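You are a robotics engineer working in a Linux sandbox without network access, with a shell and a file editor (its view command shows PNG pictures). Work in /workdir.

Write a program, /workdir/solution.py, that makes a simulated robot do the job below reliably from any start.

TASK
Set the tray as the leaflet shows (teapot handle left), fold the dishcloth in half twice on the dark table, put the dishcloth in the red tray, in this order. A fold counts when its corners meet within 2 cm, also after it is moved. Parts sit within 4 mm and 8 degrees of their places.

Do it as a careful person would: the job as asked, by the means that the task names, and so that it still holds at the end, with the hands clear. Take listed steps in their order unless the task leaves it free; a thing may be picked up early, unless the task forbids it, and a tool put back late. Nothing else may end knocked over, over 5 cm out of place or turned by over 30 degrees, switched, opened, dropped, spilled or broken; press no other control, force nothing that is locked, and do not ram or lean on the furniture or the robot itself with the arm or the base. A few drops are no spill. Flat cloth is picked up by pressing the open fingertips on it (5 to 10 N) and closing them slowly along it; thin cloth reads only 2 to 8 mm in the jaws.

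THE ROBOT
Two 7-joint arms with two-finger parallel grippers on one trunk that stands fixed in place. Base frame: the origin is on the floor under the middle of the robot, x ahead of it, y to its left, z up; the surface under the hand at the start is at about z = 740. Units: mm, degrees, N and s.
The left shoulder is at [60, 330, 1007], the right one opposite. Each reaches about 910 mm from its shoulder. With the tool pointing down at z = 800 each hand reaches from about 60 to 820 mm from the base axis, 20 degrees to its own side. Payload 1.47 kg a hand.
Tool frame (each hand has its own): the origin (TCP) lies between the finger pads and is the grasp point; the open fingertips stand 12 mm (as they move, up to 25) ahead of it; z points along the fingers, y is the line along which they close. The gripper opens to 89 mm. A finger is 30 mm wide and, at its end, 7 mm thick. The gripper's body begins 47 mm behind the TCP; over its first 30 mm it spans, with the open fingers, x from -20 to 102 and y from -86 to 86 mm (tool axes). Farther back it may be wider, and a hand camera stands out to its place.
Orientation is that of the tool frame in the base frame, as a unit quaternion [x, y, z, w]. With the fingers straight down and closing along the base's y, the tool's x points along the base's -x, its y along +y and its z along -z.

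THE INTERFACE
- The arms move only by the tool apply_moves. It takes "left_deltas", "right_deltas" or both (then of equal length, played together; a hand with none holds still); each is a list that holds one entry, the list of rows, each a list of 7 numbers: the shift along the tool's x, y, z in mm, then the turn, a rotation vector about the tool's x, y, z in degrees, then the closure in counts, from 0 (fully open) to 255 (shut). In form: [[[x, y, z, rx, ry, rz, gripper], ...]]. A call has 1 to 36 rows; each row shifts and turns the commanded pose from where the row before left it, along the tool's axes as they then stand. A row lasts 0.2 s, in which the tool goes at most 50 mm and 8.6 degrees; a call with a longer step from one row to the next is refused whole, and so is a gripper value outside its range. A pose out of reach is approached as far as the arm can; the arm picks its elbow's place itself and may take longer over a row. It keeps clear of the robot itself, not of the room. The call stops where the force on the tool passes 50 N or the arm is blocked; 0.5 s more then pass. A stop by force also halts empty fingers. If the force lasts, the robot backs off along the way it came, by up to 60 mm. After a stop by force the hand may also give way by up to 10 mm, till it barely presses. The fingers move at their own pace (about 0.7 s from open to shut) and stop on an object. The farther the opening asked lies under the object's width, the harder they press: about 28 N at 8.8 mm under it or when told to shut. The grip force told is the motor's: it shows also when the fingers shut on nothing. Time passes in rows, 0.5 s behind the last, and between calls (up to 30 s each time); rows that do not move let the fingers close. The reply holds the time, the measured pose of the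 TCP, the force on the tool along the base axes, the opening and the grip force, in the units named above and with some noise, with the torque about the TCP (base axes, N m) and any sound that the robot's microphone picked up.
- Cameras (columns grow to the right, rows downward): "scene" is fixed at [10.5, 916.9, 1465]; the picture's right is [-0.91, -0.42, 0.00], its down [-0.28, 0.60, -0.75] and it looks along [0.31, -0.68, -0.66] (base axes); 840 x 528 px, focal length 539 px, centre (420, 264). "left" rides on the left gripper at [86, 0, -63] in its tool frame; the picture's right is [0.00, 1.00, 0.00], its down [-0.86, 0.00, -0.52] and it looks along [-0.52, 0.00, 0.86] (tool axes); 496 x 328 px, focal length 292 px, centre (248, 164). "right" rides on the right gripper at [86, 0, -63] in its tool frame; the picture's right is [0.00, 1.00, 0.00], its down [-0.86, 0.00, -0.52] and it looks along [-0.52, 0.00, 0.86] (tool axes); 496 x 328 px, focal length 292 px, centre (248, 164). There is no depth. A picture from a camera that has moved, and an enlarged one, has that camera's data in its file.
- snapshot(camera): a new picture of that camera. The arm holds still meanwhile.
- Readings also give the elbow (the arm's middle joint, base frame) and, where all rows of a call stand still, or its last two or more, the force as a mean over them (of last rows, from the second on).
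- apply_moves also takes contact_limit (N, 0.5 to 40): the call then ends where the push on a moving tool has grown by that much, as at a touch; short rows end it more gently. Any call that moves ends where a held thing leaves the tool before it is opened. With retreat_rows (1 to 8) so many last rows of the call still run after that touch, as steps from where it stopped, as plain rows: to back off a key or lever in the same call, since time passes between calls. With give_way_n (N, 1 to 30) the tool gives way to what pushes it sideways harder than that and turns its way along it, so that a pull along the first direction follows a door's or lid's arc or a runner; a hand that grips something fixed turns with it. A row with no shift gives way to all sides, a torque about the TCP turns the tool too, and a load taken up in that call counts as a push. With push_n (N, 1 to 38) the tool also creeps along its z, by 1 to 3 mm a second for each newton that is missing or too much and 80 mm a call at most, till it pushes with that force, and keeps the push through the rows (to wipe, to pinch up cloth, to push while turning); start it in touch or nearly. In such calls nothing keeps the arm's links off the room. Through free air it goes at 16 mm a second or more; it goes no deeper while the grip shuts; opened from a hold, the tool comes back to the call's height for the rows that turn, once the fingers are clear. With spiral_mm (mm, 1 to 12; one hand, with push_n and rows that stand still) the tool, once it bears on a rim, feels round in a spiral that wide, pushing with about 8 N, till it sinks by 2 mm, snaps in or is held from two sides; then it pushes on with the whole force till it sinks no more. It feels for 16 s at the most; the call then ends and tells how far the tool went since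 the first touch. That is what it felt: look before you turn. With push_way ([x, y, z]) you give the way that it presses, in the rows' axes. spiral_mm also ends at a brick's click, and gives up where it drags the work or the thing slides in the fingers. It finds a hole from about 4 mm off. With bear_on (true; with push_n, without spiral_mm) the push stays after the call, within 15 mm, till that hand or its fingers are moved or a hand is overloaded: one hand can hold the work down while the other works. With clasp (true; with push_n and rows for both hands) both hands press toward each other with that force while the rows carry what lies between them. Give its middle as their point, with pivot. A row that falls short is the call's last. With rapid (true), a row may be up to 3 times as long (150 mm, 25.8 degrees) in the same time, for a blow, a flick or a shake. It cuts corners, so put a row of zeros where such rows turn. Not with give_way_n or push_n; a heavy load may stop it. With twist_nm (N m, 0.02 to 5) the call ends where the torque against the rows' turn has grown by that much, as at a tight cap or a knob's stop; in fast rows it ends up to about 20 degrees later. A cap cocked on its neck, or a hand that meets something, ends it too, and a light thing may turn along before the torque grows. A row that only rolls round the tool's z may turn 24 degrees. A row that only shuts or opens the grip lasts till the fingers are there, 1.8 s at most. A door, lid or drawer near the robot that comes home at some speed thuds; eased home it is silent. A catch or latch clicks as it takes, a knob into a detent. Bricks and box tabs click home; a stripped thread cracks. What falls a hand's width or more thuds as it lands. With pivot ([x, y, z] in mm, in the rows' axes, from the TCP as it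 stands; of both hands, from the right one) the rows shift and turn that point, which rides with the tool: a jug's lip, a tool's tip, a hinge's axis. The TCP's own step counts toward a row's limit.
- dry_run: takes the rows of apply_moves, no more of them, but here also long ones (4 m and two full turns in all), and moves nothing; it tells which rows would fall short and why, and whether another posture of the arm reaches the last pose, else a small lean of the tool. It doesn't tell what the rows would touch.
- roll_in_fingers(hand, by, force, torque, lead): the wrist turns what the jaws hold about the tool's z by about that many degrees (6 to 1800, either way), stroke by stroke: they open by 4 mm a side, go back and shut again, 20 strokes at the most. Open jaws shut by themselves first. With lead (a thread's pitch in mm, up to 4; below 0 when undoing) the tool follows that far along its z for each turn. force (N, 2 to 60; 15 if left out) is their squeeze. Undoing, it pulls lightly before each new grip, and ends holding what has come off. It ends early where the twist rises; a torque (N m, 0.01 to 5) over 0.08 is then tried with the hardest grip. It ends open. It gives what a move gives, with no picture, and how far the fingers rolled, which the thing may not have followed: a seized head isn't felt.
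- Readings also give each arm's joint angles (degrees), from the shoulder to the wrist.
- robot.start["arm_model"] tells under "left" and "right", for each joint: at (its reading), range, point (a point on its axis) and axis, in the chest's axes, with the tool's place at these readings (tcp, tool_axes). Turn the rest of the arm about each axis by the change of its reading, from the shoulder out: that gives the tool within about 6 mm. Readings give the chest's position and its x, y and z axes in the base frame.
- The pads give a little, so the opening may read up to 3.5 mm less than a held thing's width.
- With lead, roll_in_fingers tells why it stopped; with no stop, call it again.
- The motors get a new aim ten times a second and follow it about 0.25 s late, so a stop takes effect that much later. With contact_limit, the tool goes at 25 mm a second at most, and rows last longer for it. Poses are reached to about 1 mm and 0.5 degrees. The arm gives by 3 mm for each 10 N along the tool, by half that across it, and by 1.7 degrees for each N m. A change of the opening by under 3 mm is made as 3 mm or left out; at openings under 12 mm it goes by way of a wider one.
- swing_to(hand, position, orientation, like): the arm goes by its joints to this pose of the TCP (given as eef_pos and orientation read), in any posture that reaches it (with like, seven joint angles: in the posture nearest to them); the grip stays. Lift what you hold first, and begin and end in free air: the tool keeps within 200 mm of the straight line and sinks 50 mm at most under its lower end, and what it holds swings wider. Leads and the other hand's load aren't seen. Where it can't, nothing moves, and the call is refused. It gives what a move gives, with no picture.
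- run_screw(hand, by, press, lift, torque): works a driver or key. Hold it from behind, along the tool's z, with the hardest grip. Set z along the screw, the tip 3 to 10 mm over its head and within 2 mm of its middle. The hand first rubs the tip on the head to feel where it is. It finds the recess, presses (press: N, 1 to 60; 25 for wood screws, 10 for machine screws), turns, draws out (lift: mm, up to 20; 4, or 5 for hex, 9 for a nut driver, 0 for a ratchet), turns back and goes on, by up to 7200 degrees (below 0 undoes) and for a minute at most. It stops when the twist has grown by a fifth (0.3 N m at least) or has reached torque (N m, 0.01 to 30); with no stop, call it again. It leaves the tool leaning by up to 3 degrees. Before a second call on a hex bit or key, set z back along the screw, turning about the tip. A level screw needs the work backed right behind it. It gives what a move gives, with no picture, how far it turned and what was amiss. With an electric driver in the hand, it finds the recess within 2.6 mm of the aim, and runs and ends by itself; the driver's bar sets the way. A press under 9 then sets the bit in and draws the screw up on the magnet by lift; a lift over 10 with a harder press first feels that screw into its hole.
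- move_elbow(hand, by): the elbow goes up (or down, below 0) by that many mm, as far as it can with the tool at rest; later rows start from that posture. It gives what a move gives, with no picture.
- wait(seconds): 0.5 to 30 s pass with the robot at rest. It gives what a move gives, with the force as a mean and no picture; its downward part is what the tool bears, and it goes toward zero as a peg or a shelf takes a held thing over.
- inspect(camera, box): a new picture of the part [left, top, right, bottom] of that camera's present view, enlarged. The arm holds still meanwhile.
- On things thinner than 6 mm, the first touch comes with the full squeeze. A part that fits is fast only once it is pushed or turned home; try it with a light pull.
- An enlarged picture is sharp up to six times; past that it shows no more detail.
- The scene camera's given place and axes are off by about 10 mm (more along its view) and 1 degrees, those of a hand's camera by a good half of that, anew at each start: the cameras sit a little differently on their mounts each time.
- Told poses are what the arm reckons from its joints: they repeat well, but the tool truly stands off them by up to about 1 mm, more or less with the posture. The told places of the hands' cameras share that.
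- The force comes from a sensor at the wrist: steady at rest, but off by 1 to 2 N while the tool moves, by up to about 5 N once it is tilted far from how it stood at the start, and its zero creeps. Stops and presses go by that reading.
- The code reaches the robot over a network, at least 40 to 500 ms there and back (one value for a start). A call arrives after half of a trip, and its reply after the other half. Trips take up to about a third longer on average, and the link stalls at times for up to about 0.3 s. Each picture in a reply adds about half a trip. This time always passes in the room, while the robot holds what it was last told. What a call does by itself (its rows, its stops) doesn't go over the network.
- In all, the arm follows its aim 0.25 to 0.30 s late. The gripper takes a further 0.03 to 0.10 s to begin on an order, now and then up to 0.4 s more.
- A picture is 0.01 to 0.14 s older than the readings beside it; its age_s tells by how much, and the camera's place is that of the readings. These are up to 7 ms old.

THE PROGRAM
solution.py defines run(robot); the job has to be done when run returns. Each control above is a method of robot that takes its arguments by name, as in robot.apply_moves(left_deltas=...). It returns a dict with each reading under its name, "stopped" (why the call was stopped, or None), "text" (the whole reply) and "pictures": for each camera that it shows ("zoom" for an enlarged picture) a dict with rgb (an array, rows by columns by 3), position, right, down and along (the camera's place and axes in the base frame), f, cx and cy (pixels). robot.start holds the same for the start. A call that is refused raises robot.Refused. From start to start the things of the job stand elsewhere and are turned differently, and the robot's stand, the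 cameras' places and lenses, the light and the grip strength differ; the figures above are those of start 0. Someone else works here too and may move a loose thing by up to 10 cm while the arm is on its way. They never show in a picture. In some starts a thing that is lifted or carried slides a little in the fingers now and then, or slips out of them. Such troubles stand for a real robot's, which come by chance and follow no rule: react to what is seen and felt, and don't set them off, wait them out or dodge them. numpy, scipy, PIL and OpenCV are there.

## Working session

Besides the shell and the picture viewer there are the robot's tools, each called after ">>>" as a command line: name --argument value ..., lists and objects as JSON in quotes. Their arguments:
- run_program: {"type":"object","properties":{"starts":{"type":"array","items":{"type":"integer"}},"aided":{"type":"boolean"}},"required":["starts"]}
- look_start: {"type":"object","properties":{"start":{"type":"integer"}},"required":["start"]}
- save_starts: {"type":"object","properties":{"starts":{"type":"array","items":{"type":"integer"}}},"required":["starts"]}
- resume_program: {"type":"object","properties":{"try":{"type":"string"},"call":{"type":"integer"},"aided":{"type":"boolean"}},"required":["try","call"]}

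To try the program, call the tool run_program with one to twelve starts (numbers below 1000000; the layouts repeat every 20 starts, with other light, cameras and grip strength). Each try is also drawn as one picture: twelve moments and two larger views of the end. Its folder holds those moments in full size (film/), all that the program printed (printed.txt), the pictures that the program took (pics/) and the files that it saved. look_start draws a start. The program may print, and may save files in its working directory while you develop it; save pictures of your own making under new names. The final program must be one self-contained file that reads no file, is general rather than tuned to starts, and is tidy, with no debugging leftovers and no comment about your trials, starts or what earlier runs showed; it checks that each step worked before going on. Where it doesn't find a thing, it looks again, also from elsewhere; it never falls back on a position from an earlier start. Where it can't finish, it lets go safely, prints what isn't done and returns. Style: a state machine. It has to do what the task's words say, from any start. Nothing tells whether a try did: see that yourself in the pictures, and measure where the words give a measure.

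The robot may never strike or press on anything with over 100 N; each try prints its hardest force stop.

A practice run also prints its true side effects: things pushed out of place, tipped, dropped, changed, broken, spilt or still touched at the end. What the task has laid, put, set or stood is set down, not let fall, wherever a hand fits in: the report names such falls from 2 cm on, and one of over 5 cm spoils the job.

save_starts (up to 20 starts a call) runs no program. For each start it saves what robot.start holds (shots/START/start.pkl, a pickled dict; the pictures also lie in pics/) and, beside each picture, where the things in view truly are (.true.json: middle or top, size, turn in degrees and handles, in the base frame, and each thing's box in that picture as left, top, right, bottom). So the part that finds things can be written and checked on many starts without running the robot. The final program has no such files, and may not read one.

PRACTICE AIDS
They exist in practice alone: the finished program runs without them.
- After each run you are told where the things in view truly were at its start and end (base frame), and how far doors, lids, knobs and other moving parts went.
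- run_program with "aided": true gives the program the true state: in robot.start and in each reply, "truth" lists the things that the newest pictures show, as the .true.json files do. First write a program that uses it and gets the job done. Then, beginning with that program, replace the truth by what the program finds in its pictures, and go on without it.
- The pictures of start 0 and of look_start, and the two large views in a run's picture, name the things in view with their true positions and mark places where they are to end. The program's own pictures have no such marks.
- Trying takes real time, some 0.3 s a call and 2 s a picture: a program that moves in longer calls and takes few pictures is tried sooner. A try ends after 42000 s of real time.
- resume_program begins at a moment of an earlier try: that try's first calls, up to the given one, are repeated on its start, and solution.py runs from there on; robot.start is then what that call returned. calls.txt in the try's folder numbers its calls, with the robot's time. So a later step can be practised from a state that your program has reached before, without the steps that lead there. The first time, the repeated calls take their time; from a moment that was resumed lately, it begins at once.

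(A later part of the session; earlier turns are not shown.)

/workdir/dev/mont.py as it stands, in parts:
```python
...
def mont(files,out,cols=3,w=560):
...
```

```bash
cd /workdir && cat src/f_fold.py src/g_run.py
```

```text
# ---------------------------------------------------------------- folding the cloth

class ClothFolding:
    """The states in which both hands fold the dishcloth and lay it in the red tray. Each returns the next.

    The first fold hangs the cloth from its middle line and draws it out double, its open edge toward the robot.
    The second turns the right half over the left, so that all four corners lie at the near left.
    """

    HEM = 46.5              # how much of the edge is gathered for the second fold
    LANDING = 56.0          # how far beyond the fingers that edge comes to lie
    LEFT_REACH = (335, -312)    # the farthest spot at which the left hand can take an edge

    def __init__(self, rig, table, then):
        self.rig, self.left, self.right, self.table, self.then = rig, rig.left, rig.right, table, then
        self.sheet = self.flat = self.hands = None
        self.folds, self.pulls, self.in_tray = 0, 0, False
        self.bite = 20.0        # how deep the second crease is taken
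        self.settled = self.draws = 0

    def look_at(self, target, distance, yaw):
        return look_at(self.right, at(target, TABLE), distance, yaw, self.table.hulls())

    def measure(self, near, distance, height, yaws=(180, 120, 240)):
        """Looks at the cloth, from elsewhere if need be, till a view shows all of it."""
        for farther, yaw in enumerate(yaws):
            view = self.look_at(near, distance + 50 * farther, yaw)
            sheet = view and find_sheet(view, near, TABLE + height)
            if sheet and sheet.whole:
                self.sheet = sheet
                return sheet
            near = sheet.centre if sheet else near
        raise Trouble('the dishcloth was not seen whole')

    def travel(self, arm, goal, width):
        travel(arm, goal, self.table.hulls(), width=width)

    def withdraw_left(self):
        pose = self.left.pose
        self.left.move(pose.raised_to(max(pose.p[2], TABLE + 120)).shifted([-15, 50, 0]),
                       Pose(np.array([max(pose.p[0], 360), max(pose.p[1] + 200, 180), TABLE + 220]), pose.yaw))

    def check_leaflet(self):
        """Sees where the leaflet stands by now, since both hands are to work beside it."""
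        with suppress(Trouble):
            self.table.locate_leaflet(self.left)
        self.left.go_to_rest()
        return self.find_cloth

    def find_cloth(self):
        tray = self.table.tray.centre
        for spot in ((450, tray[1] - 350), (450, tray[1] - 550), (620, tray[1] - 350), (400, tray[1] - 200)):
            view = self.look_at(spot, 500, 120)
            self.sheet = view and find_sheet(view, spot)
            if self.sheet:
                return self.find_red_tray if self.right.calibrated else self.fit_camera
        raise Trouble('the dishcloth was not found')

    def fit_camera(self):
        """Looks at the pattern from three sides and from afar, which shows how the camera sits on the hand."""
        near = self.sheet.centre
        views = [self.look_at(near + X * ahead, distance, yaw)
                 for ahead, distance, yaw in ((0, 440, 270), (20, 480, 180), (60, 440, 90))]
        calibrate_on_cloth(self.right, views, near)
        if not self.right.calibrated:
            raise Trouble("the dishcloth's pattern was not seen well")
        calibrate_on_cloth(self.right, views + [self.look_at(near + [20, -200, 0], 500, 180)], near)
        return self.find_red_tray

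    def locate_red_tray(self):
        known, cloth = self.table.red_tray, self.sheet.centre
        for spot in (known.centre if known else cloth - Y * 270, cloth - Y * 330, cloth + [150, -270, 0]):
            view = self.look_at(spot, 430, 180)
            red = view and find_red_tray(view, spot)
            if red:
                self.table.red_tray = red
                return red
        raise Trouble('the red tray was not found')

    def find_red_tray(self):
        self.locate_red_tray()
        return self.assess

    def assess(self):
        """Tells from the cloth's size how far the folding has got."""
        sheet = self.measure(self.sheet.centre + X * 60, 440, 1.5, (90, 180, 270))
        if sheet.size.min() > 230 and (not self.flat or sheet.measures(self.flat.size, 35, 15)):
            if clearance(sheet.edge, self.table.leaflet.hull()) < 0 and self.pulls < 3:
                return self.free_cloth
            self.flat, self.folds = self.flat or sheet, 0
            return self.take_middle
        if not self.flat:
            raise Trouble('the dishcloth does not lie open')
        if self.table.red_tray.holds(sheet.centre[None]):
            return self.check_in_tray
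        return self.check_double if sheet.size[1] > 0.75 * self.flat.size[1] else self.check_stack

    def free_cloth(self):
        """Slides the cloth out from under the leaflet's foot, which the right hand keeps from coming along.

        The left hand pulls evenly with a finger on either side of the caught threads, lest the weave be skewed.
        """
        sheet, leaflet, away = self.sheet, self.table.leaflet, -self.sheet.x
        stop = Hold(leaflet.foot_near(sheet.centre) + away * 10, leaflet.turn + 180, 22)
        hold = Hold(sheet.ends(stop.p, away)[1] - away * 30 + sheet.y * 4, sheet.turn)
        drag = EdgeGrip(self.rig, {self.left: hold}, -sheet.y, 36, 0)
        self.pulls += 1
        self.right.go_to_rest()
        self.travel(self.left, drag.over(self.left, 60), drag.opening)
        self.travel(self.right, stop.pose(70, 0, away * 20), 0)
        self.right.must(stop.pose(4, 0, away * 20), stop.pose(4), pace=5, contact_limit=6)
        drag.bear_down(outer_share=0.5)
        drag.move(lambda arm, hold: [arm.pose.shifted(away * 30)], pace=4, hold=1, push_n=drag.FORCE, bear_on=True)
        drag.rise(60)
        self.withdraw_left()
        self.right.move(stop.pose(70, 0, away * 30), pace=15)
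        return self.assess

    def take_middle(self):
        """Pinches both ends of the middle line."""
        sheet = self.sheet
        right, left = sheet.ends(sheet.centre, sheet.y)
        right = sheet.middle(right + sheet.y * 22, sheet.x) - sheet.x
        left = sheet.middle(left - sheet.y * 22, sheet.x) - sheet.x / 2
        yaw = heading(left - right)
        self.hands = Hands(self.rig, {self.right: Hold(right, yaw), self.left: Hold(left, yaw)})
        for arm, hold in self.hands.holds.items():
            self.travel(arm, hold.pose(100, 46), 46)
        self.confirm_unmoved()
        self.hands.pinch(46)
        if not self.hands.have_cloth():
            raise Trouble('the fingers did not get hold of the dishcloth')
        return self.lay_double

    def confirm_unmoved(self):
        """Sees, from over the cloth, that its squares still are where they were measured, however it billows."""
        view = self.right.look()
        for billow in (0, 6, 12):
            squares = blue_squares(Plan(view, self.sheet.centre + Z * billow, 220))
            if len(squares) and np.percentile(cdist(squares[:, :2], self.sheet.squares[:, :2]).min(1), 70) < 8:
                return
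        raise Trouble('the dishcloth is not where it was')

    def lay_double(self):
        """Lifts the cloth till both halves hang, and draws them out on the table beside the red tray."""
        hands, red, length = self.hands, self.table.red_tray, self.sheet.size[0] / 2 - 27
        half = apart(*(hold.p for hold in hands.holds.values())) / 2
        x = min(red.centre[0] - 85, self.LEFT_REACH[0]) + 140
        y = max(red.hull()[:, 1].max() + 44, self.LEFT_REACH[1]) + self.sheet.size[1] / 2
        hands.holds = {self.right: Hold(at((x, y - half), TABLE), 90), self.left: Hold(at((x, y + half), TABLE), 90)}
        run = X * (1.15 * length + 25)
        hands.must(lambda arm, hold: [arm.pose.raised_to(hold.pose(length + 15).p[2]), hold.pose(length + 15, 0, -run)],
                   pace=25, hold=4)
        hands.must(lambda arm, hold: [hold.pose(length - 15, 0, X * 40 - run), hold.pose(10)], pace=18, hold=1)
        hands.move(lambda arm, hold: [Step(width=25), Step(rows=2), arm.pose.shifted([25, 0, 12]),
                                      arm.pose.shifted([30, 0, 80])], pace=15)
        self.withdraw_left()
        self.sheet.centre = at((x - 70, y), TABLE)
        return self.check_double

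    def check_double(self):
        """Halves that are out of line make the outline longer or wider than half the cloth."""
        sheet = self.measure(self.sheet.centre, 340, 3)
        self.folds = int(sheet.measures(self.flat.size / [2, 1], (8, 30), (15, 22)))
        if not self.folds:
            raise Trouble("the first fold's corners do not meet")
        return self.take_edge

    def take_edge(self):
        """Grips the right edge, the right hand by the crease and the left by the loose corners."""
        sheet, hem = self.sheet, self.HEM
        near, far = sheet.ends(sheet.centre - sheet.y * 105, sheet.x)
        holds = {self.right: Hold(sheet.ends(far - sheet.x * 25, sheet.y)[0] + sheet.y * hem, sheet.turn + 180, -14),
                 self.left: Hold(sheet.ends(near + sheet.x * 28, sheet.y)[0] + sheet.y * hem, sheet.turn)}
        self.hands = grip = EdgeGrip(self.rig, holds, -sheet.y, hem + 7, 2)
        self.travel(self.right, grip.over(self.right, 100), grip.opening)
        self.travel(self.left, grip.over(self.left, 110).shifted(Y * 150), grip.opening)
        self.left.move(grip.over(self.left, 100))
        self.confirm_unmoved()
        grip.take()
        if grip.have_cloth() and self.left.width > 3.3:
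            grip.must(lambda arm, hold: [hold.pose(25, 0, sheet.y * 15), hold.pose(48, 0, sheet.y * 45)],
                      pace=12, hold=2)
            spot = holds[self.left].p
            if cloth_share(self.left.look(), spot - sheet.y * 12, spot + sheet.y * 85) < 0.1:
                return self.turn_over
            grip.move(lambda arm, hold: [hold.pose(25, 0, sheet.y * 15)], pace=12)
        grip.give_back()
        raise Trouble('the fingers did not get both plies of the dishcloth')

    def turn_over(self):
        """Carries the edge over the left half, which slides a little meanwhile.

        The hands then creep on till they see that both ends of the crease have rolled to the middle of the cloth.
        """
        sheet, hands, x, y = self.sheet, self.hands, self.sheet.x, self.sheet.y
        half = apart(*sheet.ends(sheet.centre, y)) / 2
        hands.holds = {arm: hold._replace(p=sheet.ends(hold.p, y)[1] - y * (self.LANDING + 24) - x * 2)
                       for arm, hold in hands.holds.items()}
        corners = {self.left: sheet.corner(-1, 1), self.right: sheet.corner(1, 1)}
        hands.must(lambda arm, hold: [hold.pose(48)], pace=12, hold=2)
        for _ in range(10):
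            shorts, lacks = [], []
            for arm, outward, aim in ((self.left, -x, -1.2), (self.right, x, 6)):
                view = arm.look()
                slide = corner_slide(view, corners[arm], outward, y)
                if slide is not None:
                    corners[arm] = corners[arm] + slide
                    hands.shift(x * (slide @ x) * (arm is self.left))
                past = corner_slide(view, at(corners[arm] - y * half, TABLE + 8), outward, -y)
                shorts.append((corners[arm] - hands.holds[arm].p) @ y - self.LANDING)
                lacks.append(shorts[-1] - 5 if past is None else aim - past @ y)
            wanted = np.minimum(np.multiply(lacks, 1.4), lacks[0] + 0.3 * lacks[1])
            steps = np.clip(wanted, np.subtract(shorts, 28), np.add(shorts, 8)).clip(0, 9)
            for arm, step in zip(corners, steps):
                hands.holds[arm] = hands.holds[arm].moved(y * step)
            hands.must(lambda arm, hold: [hold.pose(48)], pace=8, hold=2)
            if max(steps) < 1.5:
                break
        hands.shift(y * 10)
        hands.must(lambda arm, hold: [hold.pose(15)], pace=8, hold=1)
        return self.smooth

    def smooth(self):
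        """Opens the jaws forward, brushes the gathered edge over with the trailing fingers and strokes it flat."""
        hands, x, y = self.hands, self.sheet.x, self.sheet.y
        corner = Hold(hands.holds[self.left].p + y * 20 + x * 10, self.sheet.turn + 90)
        hands.move(lambda arm, hold: [Step(hold.pose(15, w, y * (w - 4) / 2), w) for w in (14, 24, 35, 46)],
                   pace=12, hold=2)
        hands.move(lambda arm, hold: [hold.pose(11, 46, y * 21), hold.pose(11, 46, y * 36),
                                      Step(hold.pose(13, 24, y * 50), 24, 5)], pace=6, hold=1)
        hands.shift(-y * 30)
        hands.stroke_flat(y)
        self.right.move(self.right.pose.shifted([40, -220, 120]))
        self.left.move(Step(corner.pose(50, 44), 44))
        Hands(self.rig, {self.left: corner}).knead()
        self.withdraw_left()
        self.sheet.centre = self.sheet.centre + y * self.sheet.size[1] / 4
        return self.check_stack

    def top_corner(self):
        """The corner of the stack's top ply, known by its pattern."""
        flat, sheet = self.flat, self.sheet
        margin = flat.corner(1, -1) - flat.last_square(1, -1)
        return sheet.last_square(-1, 1) - turned(margin, sheet.turn - flat.turn)

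    def stagger(self):
        """The way from the top ply's corner to that of the whole stack, which the outline rounds off."""
        sheet = self.sheet
        return sheet.corner(-1, 1) - sheet.x * 2 + sheet.y * 3 - self.top_corner()

    def corner_gap(self):
        """About how far apart the corners lie: plies that are out of line show at the top corner or in the size."""
        excess = self.sheet.size - self.flat.size / 2 - [0, 2]
        return max(np.linalg.norm(self.stagger() + Z * 6), 2 * abs(excess).max())

    def top_is_short(self, by=16):
        """Whether the top ply ends short of the others. It seems very short where its last squares don't show."""
        return by < self.stagger() @ self.sheet.y < 38

    def check_stack(self):
        self.measure(self.sheet.centre, 330, 9)
        self.folds = 1 + (self.corner_gap() < 20)
        return self.draw_top if self.top_is_short(20 if self.draws else 16) and self.draws < 2 else self.take_stack

    def draw_top(self):
        """Draws the top ply toward the other corners."""
        sheet = self.sheet
        self.draws += 1
        across, along = self.stagger() @ sheet.x + 4, self.stagger() @ sheet.y - 8
        self.knead(self.top_corner() + sheet.y * 3, sheet.x * np.clip(across, -8, 8) + sheet.y * min(along, 20))
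        return self.check_in_tray if self.in_tray else self.check_stack

    def take_stack(self):
        """Takes the second crease by its faces. The jaws shut evenly on its loop, so that no ply is dragged."""
        sheet, arm = self.sheet, self.right
        self.locate_red_tray()
        beak = Beak(arm, at(sheet.ends(sheet.centre, sheet.y)[0], TABLE), sheet.turn)
        self.travel(arm, beak.step(-14, 80, 34).pose, 34)
        self.confirm_unmoved()
        beak.take(self.bite)
        if arm.width < (2.7 if self.bite < 30 else 2):
            beak.give_back()
            self.bite = min(self.bite + 6, 32)
            raise Trouble('the fingers did not get all plies of the folded dishcloth', self.check_stack)
        self.hands, self.bite = beak, 20.0
        is_loose = self.corner_gap() > 17.5 and not self.top_is_short()
        return self.settle if is_loose and self.settled < 2 else self.lay_in_tray

    def settle(self):
        """Draws the stack a little way by its lifted crease: the plies fall into line, and the top one draws back."""
        beak = self.hands
        self.right.must(beak.step(10, 58), beak.step(-5, 42, lean=30), pace=12, hold=1)
        beak.set_down(-20, 7)
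        self.settled += 1
        self.knead(self.measure(self.sheet.centre - self.sheet.y * 30, 330, 9).corner(-1, 1))
        return self.check_stack

    def lay_in_tray(self):
        """Draws the stack over the tray's rim and sets its crease down by the far side."""
        red = self.table.red_tray
        beak = Beak(self.right, red.centre, red.turn)
        self.right.must(beak.step(190, 58), beak.step(95, 62), beak.step(20, 56), beak.step(-45, 42, lean=30),
                        pace=12, hold=1)
        beak.set_down(-60, 12)
        self.sheet.centre, self.draws = red.centre, 0
        return self.flatten

    def knead(self, corner, draw=None):
        """Ruffles the stack by this corner, across the bend that the grip has left in it, which lays it flat."""
        sheet, red = self.sheet, self.table.red_tray
        spot = corner + sheet.x * 38 - sheet.y * 28
        if red.holds(sheet.centre[None]):
            spot = red.centre + turned(np.clip(turned(spot - red.centre, -red.turn), -64, 64), red.turn)
        hold = Hold(spot, sheet.turn + 90)
        self.travel(self.right, hold.pose(50, 44), 44)
        Hands(self.rig, {self.right: hold}).knead(draw)

    def flatten(self):
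        self.locate_red_tray()
        self.knead(self.measure(self.sheet.centre, 330, 14).corner(-1, 1))
        return self.check_in_tray

    def check_in_tray(self):
        self.in_tray = self.locate_red_tray().holds(self.measure(self.sheet.centre, 330, 14).edge)
        self.folds = 1 + (self.corner_gap() < 20)
        return self.draw_top if self.in_tray and self.top_is_short(20) and self.draws < 2 else self.then

    def left_undone(self):
        steps = (("the first fold's corners do not meet", self.folds > 0),
                 ("the second fold's corners do not meet", self.folds > 1),
                 ('the dishcloth is not in the red tray', self.in_tray))
        return [lack for lack, done in steps if not done]

    def let_go(self):
        """Lowers cloth that is still held, opens the fingers and lifts both hands clear."""
        arms = self.left, self.right
        holding = [arm for arm in arms if arm.asked < 1 < arm.width]
        if holding:
            self.rig.move({arm: [arm.pose.raised_to(TABLE + 40)] for arm in holding}, pace=5, contact_limit=8)
            self.rig.move({arm: [Step(width=40)] for arm in holding}, hold=3)
        self.rig.move({arm: [arm.pose.raised_to(max(arm.pose.p[2], TABLE + 140))] for arm in arms}, pace=20)
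        if self.left.pose.p[1] < 170:
            self.withdraw_left()

    def recover(self):
        self.let_go()
        self.right.go_to_rest()
        return self.check_leaflet


# ---------------------------------------------------------------- the job

PATIENCE = 6    # how many troubles in a row are met before the job is given up


def run(robot):
    """Runs the states one after the other. After a trouble the hands let go, look again and go on from there."""
    rig, table = Rig(robot), Table()
    cloth = ClothFolding(rig, table, then=None)
    tea = TraySetting(rig, table, then=cloth.check_leaflet)
    state, troubles = tea.find_tray, Counter()
    rig.rest()
    while state:
        job = state.__self__
        try:
            state = state()
        except (Trouble, robot.Refused, ValueError, IndexError) as trouble:
            print(f'{state.__name__}: {trouble}')
            stage = job, len(job.left_undone())
            troubles[stage] += 1
            if troubles[stage] > PATIENCE:
                with suppress(Trouble, robot.Refused):
                    job.let_go()
                break
            state = getattr(trouble, 'remedy', None) or job.recover
    rig.rest()
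    undone = tea.left_undone() + cloth.left_undone()
    print('Not done: ' + '; '.join(undone) + '.' if undone else 'Done.')
```

```bash
cd /workdir && cat src/d_cloth.py; cat dev/v25.py; cat dev/v20.py; cat dev/up.py dev/ul.py; ls; ls tries 2>/dev/null | tail -15
```

```text
# ---------------------------------------------------------------- seeing the cloth

def blueness(plan):
    rgb = plan.blur(plan.rgb, 0.8) + 8
    return np.log(rgb[..., 2] / rgb[..., 0])


def blue_squares(plan):
    """The dark squares of the check pattern: the largest group of blue spots at the pattern's pitch."""
    blue = blueness(plan)
    spots = plan.blur(blue, 2.5) - plan.blur(blue, 7)
    inside = cv2.erode(plan.seen.astype(np.uint8), plan.disc(8), borderValue=0) > 0
    cells = plan.peaks(np.where(inside & (plan.blur(blue, 2.5) > 0.2), spots, 0), 0.12, 9)
    if len(cells) < 6:
        return np.zeros((0, 3))
    gaps = np.linalg.norm(cells[:, None] - cells, axis=2) * plan.scale
    linked = (abs(gaps - 30) < 6).astype(int)
    linked *= ((linked @ linked * (abs(gaps - 42) < 7)) >= 2).any(1)
    groups = connected_components(linked * linked.T, directed=False)[1]
    cells = cells[groups == np.bincount(groups).argmax()]
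    i, j = cells.T
    steps = [(spots[i + a, j + b] - spots[i - a, j - b])
             / (4 * spots[i, j] - 2 * spots[i + a, j + b] - 2 * spots[i - a, j - b]) for a, b in ((1, 0), (0, 1))]
    return plan.place(cells + np.clip(np.transpose(steps), -0.5, 0.5))


class Sheet:
    """The cloth's outline, with the rectangle round it: x and y are that rectangle's axes."""

    def __init__(self, edge, squares, whole):
        self.edge, self.squares, self.whole = edge, squares, whole
        centre, _, angle = cv2.minAreaRect(edge[:, :2].astype(np.float32))
        self.centre, self.turn = at(centre, edge[0, 2]), (angle + 45) % 90 - 45
        self.x, self.y = way(self.turn), way(self.turn + 90)
        self.size = np.array([np.ptp(edge @ self.x), np.ptp(edge @ self.y)])

    def ends(self, point, axis):
        """Where the line through the point along the axis leaves the cloth, behind and ahead."""
        along, aside = (self.edge - point) @ axis, (self.edge - point) @ np.cross(Z, axis)
        along = along[abs(aside) < abs(aside).min() + 10]
        middle = (along.min() + along.max()) / 2
        return point + axis * np.median(along[along <= middle]), point + axis * np.median(along[along >= middle])

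    def middle(self, point, axis):
        return np.mean(self.ends(point, axis), axis=0)

    def corner(self, sx, sy):
        """The outline's corner on the side of these signs of x and y."""
        return self.edge[(self.edge @ (sx * self.x + sy * self.y)).argmax()]

    def last_square(self, sx, sy):
        """Where the top ply's last row of squares meets its last column, on the side of these signs."""
        axes = np.array([sx * self.x, sy * self.y])
        spots = (self.squares - self.centre) @ axes.T
        last = spots[spots.sum(1).argmax()]
        return self.centre + spots[np.linalg.norm(spots - last, axis=1) < 50].max(0) @ axes

    def trimmed_edge(self):
        """The outline without what merely touches the cloth: each side ends where a good part of it ends."""
        pattern = Sheet(self.squares, self.squares, True)
        axes = np.array([pattern.x, pattern.y])
        reaches = [[(self.ends(square, axis) - pattern.centre) @ axis for axis in axes] for square in self.squares]
        behind, ahead = np.percentile(np.abs(reaches), 25, axis=0).T + 3
        return pattern.centre + np.clip((self.edge - pattern.centre) @ axes.T, -behind, ahead) @ axes

    def measures(self, size, under, over):
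        return bool(np.all((self.size > size - under) & (self.size < size + over)))


def find_sheet(view, near, z=TABLE + 1.5):
    """The cloth as this view shows it, or None."""
    plan = Plan(view, at(near, z), 330)
    squares = blue_squares(plan)
    if len(squares) < 6:
        return None
    checked = np.zeros(plan.seen.shape, np.uint8)
    cv2.fillConvexPoly(checked, cv2.convexHull(plan.cell(squares)[:, ::-1].astype(np.int32)), 1)
    blue, light = blueness(plan), plan.rgb.mean(2)
    white, bright = np.percentile(blue[checked > 0], 15), np.median(light[checked > 0])
    around = cv2.dilate(checked, plan.disc(70)) & plan.seen
    ground = np.median(blue[(around > 0) & (blue < white - 0.15)])
    mask = around & (blue > white - min((white - ground) / 2, 0.35)) & (light > 0.3 * bright)
    mask = cv2.morphologyEx(mask, cv2.MORPH_OPEN, plan.disc(3))
    labels = cv2.connectedComponents(mask, connectivity=4)[1]
    mask = (labels == np.bincount(labels[(checked & mask) > 0]).argmax()).astype(np.uint8)
    contour = max(cv2.findContours(mask, cv2.RETR_EXTERNAL, cv2.CHAIN_APPROX_NONE)[0], key=len)[:, 0, ::-1]
    hidden = cv2.dilate(1 - around, plan.disc(3))

    def sheet_with(edge):
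        return Sheet(edge, squares, hidden[tuple(np.clip(plan.cell(edge), 0, len(hidden) - 1).T)].mean() < 0.02)

    sheet = sheet_with(plan.place(contour))
    return sheet if sheet.whole else sheet_with(sheet.trimmed_edge())


def calibrate_on_cloth(arm, views, near):
    """Fits the camera's mount to the pattern's squares. Till there is a first fit, the outline helps to match them."""
    sightings, marks = [], None
    for view in filter(None, views):
        sheet = find_sheet(view, near)
        if sheet:
            places = sheet.squares if arm.calibrated else sheet.squares - sheet.centre
            marks = places if marks is None else marks
            gaps = cdist(places, marks)
            good = gaps.min(1) < 11
            sightings.append((view, gaps.argmin(1)[good], view.project(sheet.squares[good]), sheet.centre[2]))
    if len(sightings) > 1:
        calibrate(arm, sightings)


def corner_slide(view, near, x, y):
    """How far the cloth's corner that points along x + y has slid from near; None where it doesn't show."""
    plan = Plan(view, near, 60, 0.5)
    offsets = plan.place(np.indices(plan.seen.shape).transpose(1, 2, 0)) - near
    along_x, along_y = offsets @ x, offsets @ y
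    tone = plan.blur(shade(plan.rgb, 2 * BLUE - 1.5 * RED), 0.6)
    cloth, table = plan.seen & (along_x < -15) & (along_y < -12), plan.seen & (abs(along_x - 25) < 10)
    if min(cloth.sum(), table.sum()) < 200 or np.median(tone[cloth]) < np.median(tone[table]) + 0.3:
        return None
    mask = plan.seen & (tone > (np.median(tone[cloth]) + np.median(tone[table])) / 2)
    labels = cv2.connectedComponents(cv2.morphologyEx(mask.astype(np.uint8), cv2.MORPH_OPEN, plan.disc(1)))[1]
    mask = labels == np.bincount(labels[cloth], labels[cloth] > 0).argmax()
    offset = offsets[mask][(along_x + along_y)[mask].argmax()]
    return offset if np.linalg.norm(offset) < 35 else None


def cloth_share(view, spot, sample):
    """How much of the table round the spot has the colour that the cloth has round the sample."""
    here, there = (Plan(view, p, 30) for p in (spot, sample))
    white = np.percentile(blueness(there)[there.seen], 25)
    return float(np.mean(blueness(here)[here.seen] > white - 0.18))


class RedTray(NamedTuple):
    centre: np.ndarray
    turn: float

    HALF, HEIGHT = np.array([120.0, 100.0]), 30.0

    def hull(self):
        rim = turned(rectangle(self.HALF - 4)[0][::3], self.turn) + self.centre
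        return np.array([(x, y, 5, TABLE + self.HEIGHT) for x, y, _ in rim])

    def holds(self, points):
        return bool(np.all(abs(turned(points - self.centre, -self.turn)[:, :2]) < self.HALF))


def find_red_tray(view, near):
    """The red tray as this view shows it, or None."""
    slopes = Slopes(Plan(view, at(near, TABLE + RedTray.HEIGHT), 400, 2.5), RED - GREEN)
    score, centre, turn = slopes.best(*rectangle(RedTray.HALF), range(-90, 90, 2))
    return RedTray(at(centre, TABLE), turn) if score > 0.5 else None


# ---------------------------------------------------------------- handling the cloth

class Hold(NamedTuple):
    """Where and how a hand holds the cloth; p is the spot under the fingertips."""
    p: np.ndarray
    yaw: float
    pitch: float = 0.0

    def moved(self, by):
        return self._replace(p=self.p + by)

    def pose(self, height, width=0.0, shift=0.0, roll=0.0):
        """The pose with the lowest edge of the fingertips this high over the table."""
        point = at(self.p + shift, TABLE + height + 15 * abs(np.sin(np.radians(self.pitch))))
        return tips_at(point, width, self.yaw, self.pitch, roll)


class Beak(NamedTuple):
    """A hand that leans away from a crease and takes it by its faces. Depths count from the spot into the cloth."""
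    arm: Arm
    spot: np.ndarray
    turn: float

    def step(self, depth, height, width=0.0, lean=42.0):
        """The step that brings the lower fingertip to this depth and height."""
        gap = max(width, 4)
        pose = tips_at(self.spot + turned([0, depth, height], self.turn), gap, self.turn + 180, roll=-lean)
        return Step(pose.shifted(Z * 7 * np.sin(np.radians(lean)) - pose.axes[:, 1] * gap / 2), width)

    def take(self, depth):
        """Feels for the table before the crease, and slides the lower finger under it while the jaws shut."""
        self.arm.must(self.step(-14, 6, 34), pace=15, hold=2)
        self.arm.move(self.step(-14, -6, 34), pace=1, contact_limit=3)
        level = self.arm.pose.p[2] - self.step(-14, 0, 34).pose.p[2] + 0.8
        self.arm.move(self.step(-14, level, 34), self.step(depth - 15, level, 15), self.step(depth, level),
                      pace=3, hold=3)

    def give_back(self):
        self.arm.move(self.step(5, 3, 24), self.step(-14, 3, 34), self.step(-20, 80, 34), pace=6, hold=1)

    def set_down(self, depth, height):
        arm = self.arm
        arm.move(self.step(depth, height + 10, lean=15), self.step(depth, height, lean=15), pace=5, contact_limit=8)
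        opened = arm.pose.shifted(self.step(0, 0, 25, 15).pose.p - self.step(0, 0, 0, 15).pose.p)
        arm.move(Step(opened, 25, 3), self.step(depth - 13, height + 28, 25, 15),
                 self.step(depth - 20, height + 68, 25, 10), pace=6, hold=1)


class Hands:
    """One hand or both, each with its hold, moving as one."""

    def __init__(self, rig, holds):
        self.rig, self.holds = rig, holds

    def move(self, steps, **options):
        """Runs steps(arm, hold) on each arm."""
        return self.rig.move({arm: steps(arm, hold) for arm, hold in self.holds.items()}, **options)

    def must(self, steps, **options):
        self.rig.must({arm: steps(arm, hold) for arm, hold in self.holds.items()}, **options)

    def shift(self, by):
        self.holds = {arm: hold.moved(by) for arm, hold in self.holds.items()}

    def press(self, force, rows):
        self.move(lambda arm, hold: [Step(rows=rows)], push_n=force, bear_on=True)

    def rise(self, by):
        self.move(lambda arm, hold: [arm.pose.shifted(Z * by)], pace=15, hold=1)

    def have_cloth(self):
        return all(1 < arm.width < 16 for arm in self.holds)

    def rub(self, widths, force):
        """Takes the jaws through these openings while the fingertips keep pressing on the cloth."""
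        def steps(arm, _):
            return [Step(arm.pose.shifted(Z * (fingertip(max(w, 14)) - fingertip(arm.asked))), w) for w in widths]

        self.move(steps, hold=2, push_n=force, bear_on=True)

    def pinch(self, opening):
        """Gathers a single ply into a ridge under each hand, shuts on it and lifts it a little."""
        self.must(lambda arm, hold: [Step(hold.pose(40, opening), opening)], hold=2)
        self.must(lambda arm, hold: [hold.pose(4, opening)], pace=8, hold=1)
        self.press(7, 3)
        self.rub([*np.linspace(opening, 14, int((opening - 14) / 6) + 2)[1:], 0], 7)
        self.move(lambda arm, hold: [hold.pose(35)], pace=15, hold=1)

    def stroke_flat(self, toward, lean=5.7, force=5):
        """Pins the cloth with one finger of each hand while the other opens over it, rising as it goes."""
        def shut(hold, height):
            return Step(hold.pose(height, roll=lean * np.sign(way(hold.yaw + 90) @ toward)), 0)

        def opened(arm, width):
            ahead = arm.pose.axes[:, 2] * (fingertip(0) - fingertip(width))
            return Step(arm.pose.shifted(ahead + (toward + Z * np.radians(lean)) * width / 2), width)

        self.move(lambda arm, hold: [arm.pose.shifted(Z * 37), shut(hold, 50)], pace=25, hold=1)
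        self.move(lambda arm, hold: [shut(hold, 10)], pace=10, hold=1)
        self.press(force, 5)
        self.move(lambda arm, hold: [opened(arm, width) for width in np.linspace(14, 70, 9)],
                  hold=2, push_n=force, bear_on=True)
        self.move(lambda arm, hold: [arm.pose.shifted(Z * 14), Step(width=84), Step(width=74),
                                     arm.pose.shifted(Z * 50)], pace=12, hold=1)

    def knead(self, draw=None):
        """Ruffles the top ply and spreads it again, which takes out a curl. Between, it may draw the ply aside."""
        if not self.move(lambda arm, hold: [hold.pose(18, 44)], pace=5, contact_limit=6):
            if draw is None:
                self.press(4, 10)
                self.rub((36, 28, 20, 28, 36, 44), 4)
            else:
                self.press(6, 10)
                self.rub((36, 29, 21, 14, 0), 6)
                self.move(lambda arm, hold: [arm.pose.shifted(by) for by in (Z * 10, Z * 10 + draw, Z * 2 + draw)],
                          pace=4, hold=1)
                self.press(4, 5)
                self.rub((14, 21, 29, 36, 44), 4)
        self.rise(60)


class EdgeGrip(Hands):
    """A grip on all plies of an edge, of which a plain pinch takes only the top one.

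    One finger stays on the cloth at the hold. The other starts on the table beyond the edge, which lies toward out,
    and shoves the edge up into an arch between the jaws.
    """

    FORCE = 10.0

    def __init__(self, rig, holds, out, opening, plies):
        super().__init__(rig, holds)
        self.out, self.opening, self.plies = out, opening, plies
        self.drop = dict.fromkeys(holds, 0.85 * plies)      # how far the outer fingertip stands below the inner

    def roll(self, arm, width):
        side = np.sign(way(self.holds[arm].yaw + 90) @ self.out)
        return float(-side * np.degrees(self.drop[arm] / (max(width, 20) + 7)))

    def over(self, arm, height):
        return self.holds[arm].pose(height, self.opening, self.out * self.opening / 2, self.roll(arm, self.opening))

    def outer_share(self, arm, unloaded):
        """The share of the hand's push that its outer finger bears."""
        force, torque = np.array([arm.reading('force'), arm.reading('ft_torque')]) - unloaded
        torque = torque * 1000 - np.cross(arm.pose.axes[:, 2] * fingertip(arm.width), force)
        return 0.5 + torque @ np.cross(self.out, Z) / max(force[2], 1) / (arm.width + 7)

    def bear_down(self, outer_share):
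        """Presses the open fingers down, and rolls each hand till both its fingers bear."""
        self.must(lambda arm, hold: [Step(self.over(arm, 25), self.opening)], hold=2)
        self.must(lambda arm, hold: [self.over(arm, 2 * self.plies + 4)], pace=8, hold=3)
        unloaded = {arm: [arm.reading('force'), arm.reading('ft_torque')] for arm in self.holds}
        self.press(self.FORCE, 7)
        for _ in range(4):
            excess = {arm: self.outer_share(arm, unloaded[arm]) - outer_share for arm in self.holds}
            uneven = [arm for arm in self.holds if abs(excess[arm]) >= 0.13]
            if not uneven:
                break
            before = {arm: self.roll(arm, self.opening) for arm in self.holds}
            for arm in uneven:
                self.drop[arm] -= np.clip(2 * excess[arm], -0.8, 0.8)
            self.move(lambda arm, hold: [arm.pose.rolled(self.roll(arm, self.opening) - before[arm])],
                      hold=5, push_n=self.FORCE, bear_on=True)

    def stroke(self, widths, force):
        """Takes the jaws through these openings while the inner fingers stay where they are."""
        def step(arm, width):
            first, last = max(arm.asked, 4), max(width, 4)
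            pose = arm.pose.rolled(self.roll(arm, last) - self.roll(arm, first))
            return Step(pose.shifted(arm.pose.axes[:, 2] * (fingertip(first) - fingertip(last))
                                     + self.out * (last - first) / 2), width)

        self.move(lambda arm, hold: [step(arm, width) for width in widths], hold=2, push_n=force, bear_on=True)

    def take(self):
        self.bear_down(outer_share=0.3)
        last = 8 + 3 * self.plies
        self.stroke([*np.linspace(self.opening, last, int((self.opening - last) / 5) + 2)[1:], 0], self.FORCE)
        self.move(lambda arm, hold: [hold.pose(16 + 2 * self.plies)], pace=8, hold=2)

    def give_back(self):
        """Sets the edge down, lets the arch spring open and strokes it flat."""
        height = 2 * self.plies + 4
        self.move(lambda arm, hold: [hold.pose(height)] + [Step(hold.pose(height, w, self.out * (w - 4) / 2), w)
                                                           for w in np.linspace(20, self.opening, 4)], pace=8, hold=3)
        self.shift(-self.out * 30)
        self.stroke_flat(self.out, lean=4)
__name__='x'; exec(open('dev/v20.py').read())
src=open('src/c_sight.py').read(); i=src.index('def find_leaflet')
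exec(src[i:].replace("return Leaflet(at(centre, TABLE), turn) if score > 0.65 else None","return centre[:2].round(),turn,round(float(score),2)"))
run='175_237'; m,tray=ucal(run); print(m.round(1),tray); ids=[]
for i in range(len(pics(run))):
    v=uview(run,i,89,m if i>4 else m*0); p,ax=v.camera(); d=v.pose.axes@CAMERA_AIM; t=p+d*(TABLE-p[2])/d[2]
    if np.linalg.norm(t-p)>500 and t[0]>560: print(i,t[:2].round(),find_leaflet(v,Tray(np.array([485.,225,740])))); ids.append(i)
exec(open('dev/uv.py').read())
def ucal(run):
    a=A(); a.mount=np.zeros(6); a.calibrated=False
    def V(i,w=89):
        v=uview(run,i,w); v.arm=a; return v
    v=V(0); tray=find_tray(v,at((520,230),TABLE)); tray=fit_tray(v,tray,range(6),(0,180)); tray=Tray(at(tray.centre,TABLE),tray.turn)
    def S(ids):
        out=[]
        for i in ids:
            v=V(i); r=see_rings(v,fit_tray(v,tray,range(6)),range(6))
            if r: out.append((v,np.array(list(r)),v.project(list(r.values())),RING_TOP))
        return out
    s=S([2,3,4]); calibrate(a,s); calibrate(a,s+S([5,6])); return a.mount,tray
if __name__=='__main__':
    run='165_216'; m,tray=ucal(run); print(m,tray)
    for i in range(40,100):
        v=uview(run,i,89,m); p,ax=v.camera(); d=v.pose.axes@CAMERA_AIM; t=p+d*(TABLE+15-p[2])/d[2]
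        print(i,t[:2].round(),round(np.linalg.norm(t-p)),round(v.pose.yaw),round(v.pose.pitch),end=' | ')
import sys,glob,cv2,json,numpy as np; sys.path.insert(0,'dev')
from mont import mont
def pics(run): return sorted(glob.glob(f"runs/{run.replace('_','_start')}/pics/*.png"))
if __name__=='__main__':
    P=pics(sys.argv[1]); ims=[]
    for i in eval(sys.argv[4]):
        im=cv2.imread(P[i]); cv2.putText(im,f"{i} {P[i].split('/')[-1][:-4]}",(3,18),0,.7,(0,255,255),2); ims.append(im)
    mont(ims,'dev/a.png',int(sys.argv[2]),int(sys.argv[3]))
__name__='x'; exec(open('dev/v20.py').read())
run=sys.argv[1]
for i in eval(sys.argv[2]):
    v=uview(run,i); p,ax=v.camera(); d=v.pose.axes@CAMERA_AIM; t=p+d*(TABLE+15-p[2])/d[2]
    print(i,pics(run)[i].split('/')[-1][:5],*t[:2].astype(int),round(np.linalg.norm(t-p)),round(v.pose.yaw),round(v.pose.pitch),end=' | ')
dev
pics
runs
shots
solution.py
src
src_v101
src_v132
src_v145
src_v164
src_v165
src_v175
src_v92
start0
```

```bash
cd /workdir && grep -n "class Leaflet" -A22 src/b_things.py; cat dev/uv.py; ls runs/175_start237/pics | head; ls runs/175_start242/pics | head -4; cat runs/175_start237/printed.txt; python3 - <<'E'
import sys,glob,cv2; sys.path.insert(0,'dev')
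from mont import mont
ims=[]
for s in (237,242,228,235):
    P=[p for p in sorted(glob.glob(f'runs/175_start{s}/pics/*.png')) if '/000_' not in p]
    ims.append(cv2.imread(P[1]))
mont(ims,'dev/a.png',2,700)
E
```

```text
86:class Leaflet(NamedTuple):
87-    """The leaflet on its stand, which leans back from its foot."""
88-    foot: np.ndarray
89-    turn: float
90-
91-    def hull(self):
92-        grid = np.array([(x, y, 0) for x in np.linspace(6, 196, 11) for y in np.linspace(-212, 212, 21)])
93-        tops = TABLE + np.minimum(grid[:, 0] + 16, 196) * 1.4
94-        return np.c_[(turned(grid, self.turn) + self.foot)[:, :2], np.full(len(grid), 14), tops]
95-
96-    def foot_near(self, point):
97-        along = way(self.turn + 90)
98-        return self.foot + along * np.clip((point - self.foot) @ along, -190, 190)
99-
100-
101-def clearance(points, hulls):
102-    """The least gap between the points and the upright cylinders."""
103-    beside = np.linalg.norm(points[:, None, :2] - hulls[:, :2], axis=2) - hulls[:, 2]
104-    return float(np.maximum(beside, points[:, None, 2] - hulls[:, 3]).min())
105-
106-
107-def opening_for(kind):
108-    return min(kind.width + 16, 84)
exec(open('dev/vt.py').read()); exec(open('src/e_tea.py').read())
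import json
from up import pics
def upose(j):
    c=np.array([j['right'],j['down'],j['along']]); s,k=.5185,.8551
    ax=c.T@np.array([[0,1,0],[-k,0,-s],[-s,0,k]]); return Pose.read(np.array(j['position'])-ax@CAMERA_PLACE,Rotation.from_matrix(ax).as_quat())
def uview(run,i,width=89,mount=np.zeros(6)):
    f=pics(run)[i]; j=json.load(open(f[:-3]+'json')); j['rgb']=cv2.imread(f)[:,:,::-1]; a=A(); a.pose=upose(j); a.width=width; a.mount=mount; a.calibrated=True; return View(j,a)
000_left.json
000_left.png
000_right.json
000_right.png
000_scene.json
000_scene.png
005_left.json
005_left.png
008_left.json
008_left.png
000_left.json
000_left.png
000_right.json
000_right.png
survey: the cup does not stand where it was sought
find_leaflet: the leaflet was not found
find_leaflet: the leaflet was not found
carry: a move did not get through (stopped in row 13 (left hand): the held thing left the tool; the commanded pose is now the measured one)
park: the teapot had to be stood on a free spot
find_leaflet: the leaflet was not found
find_leaflet: the leaflet was not found
Not done: the teapot is not set; the strainer is not set; the teapot lid is not set; the caddy is not set; the caddy lid is not set; the cup is not set; the cup is not set; the cup is not set; the cup is not set; the first fold's corners do not meet; the second fold's corners do not meet; the dishcloth is not in the red tray.
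```

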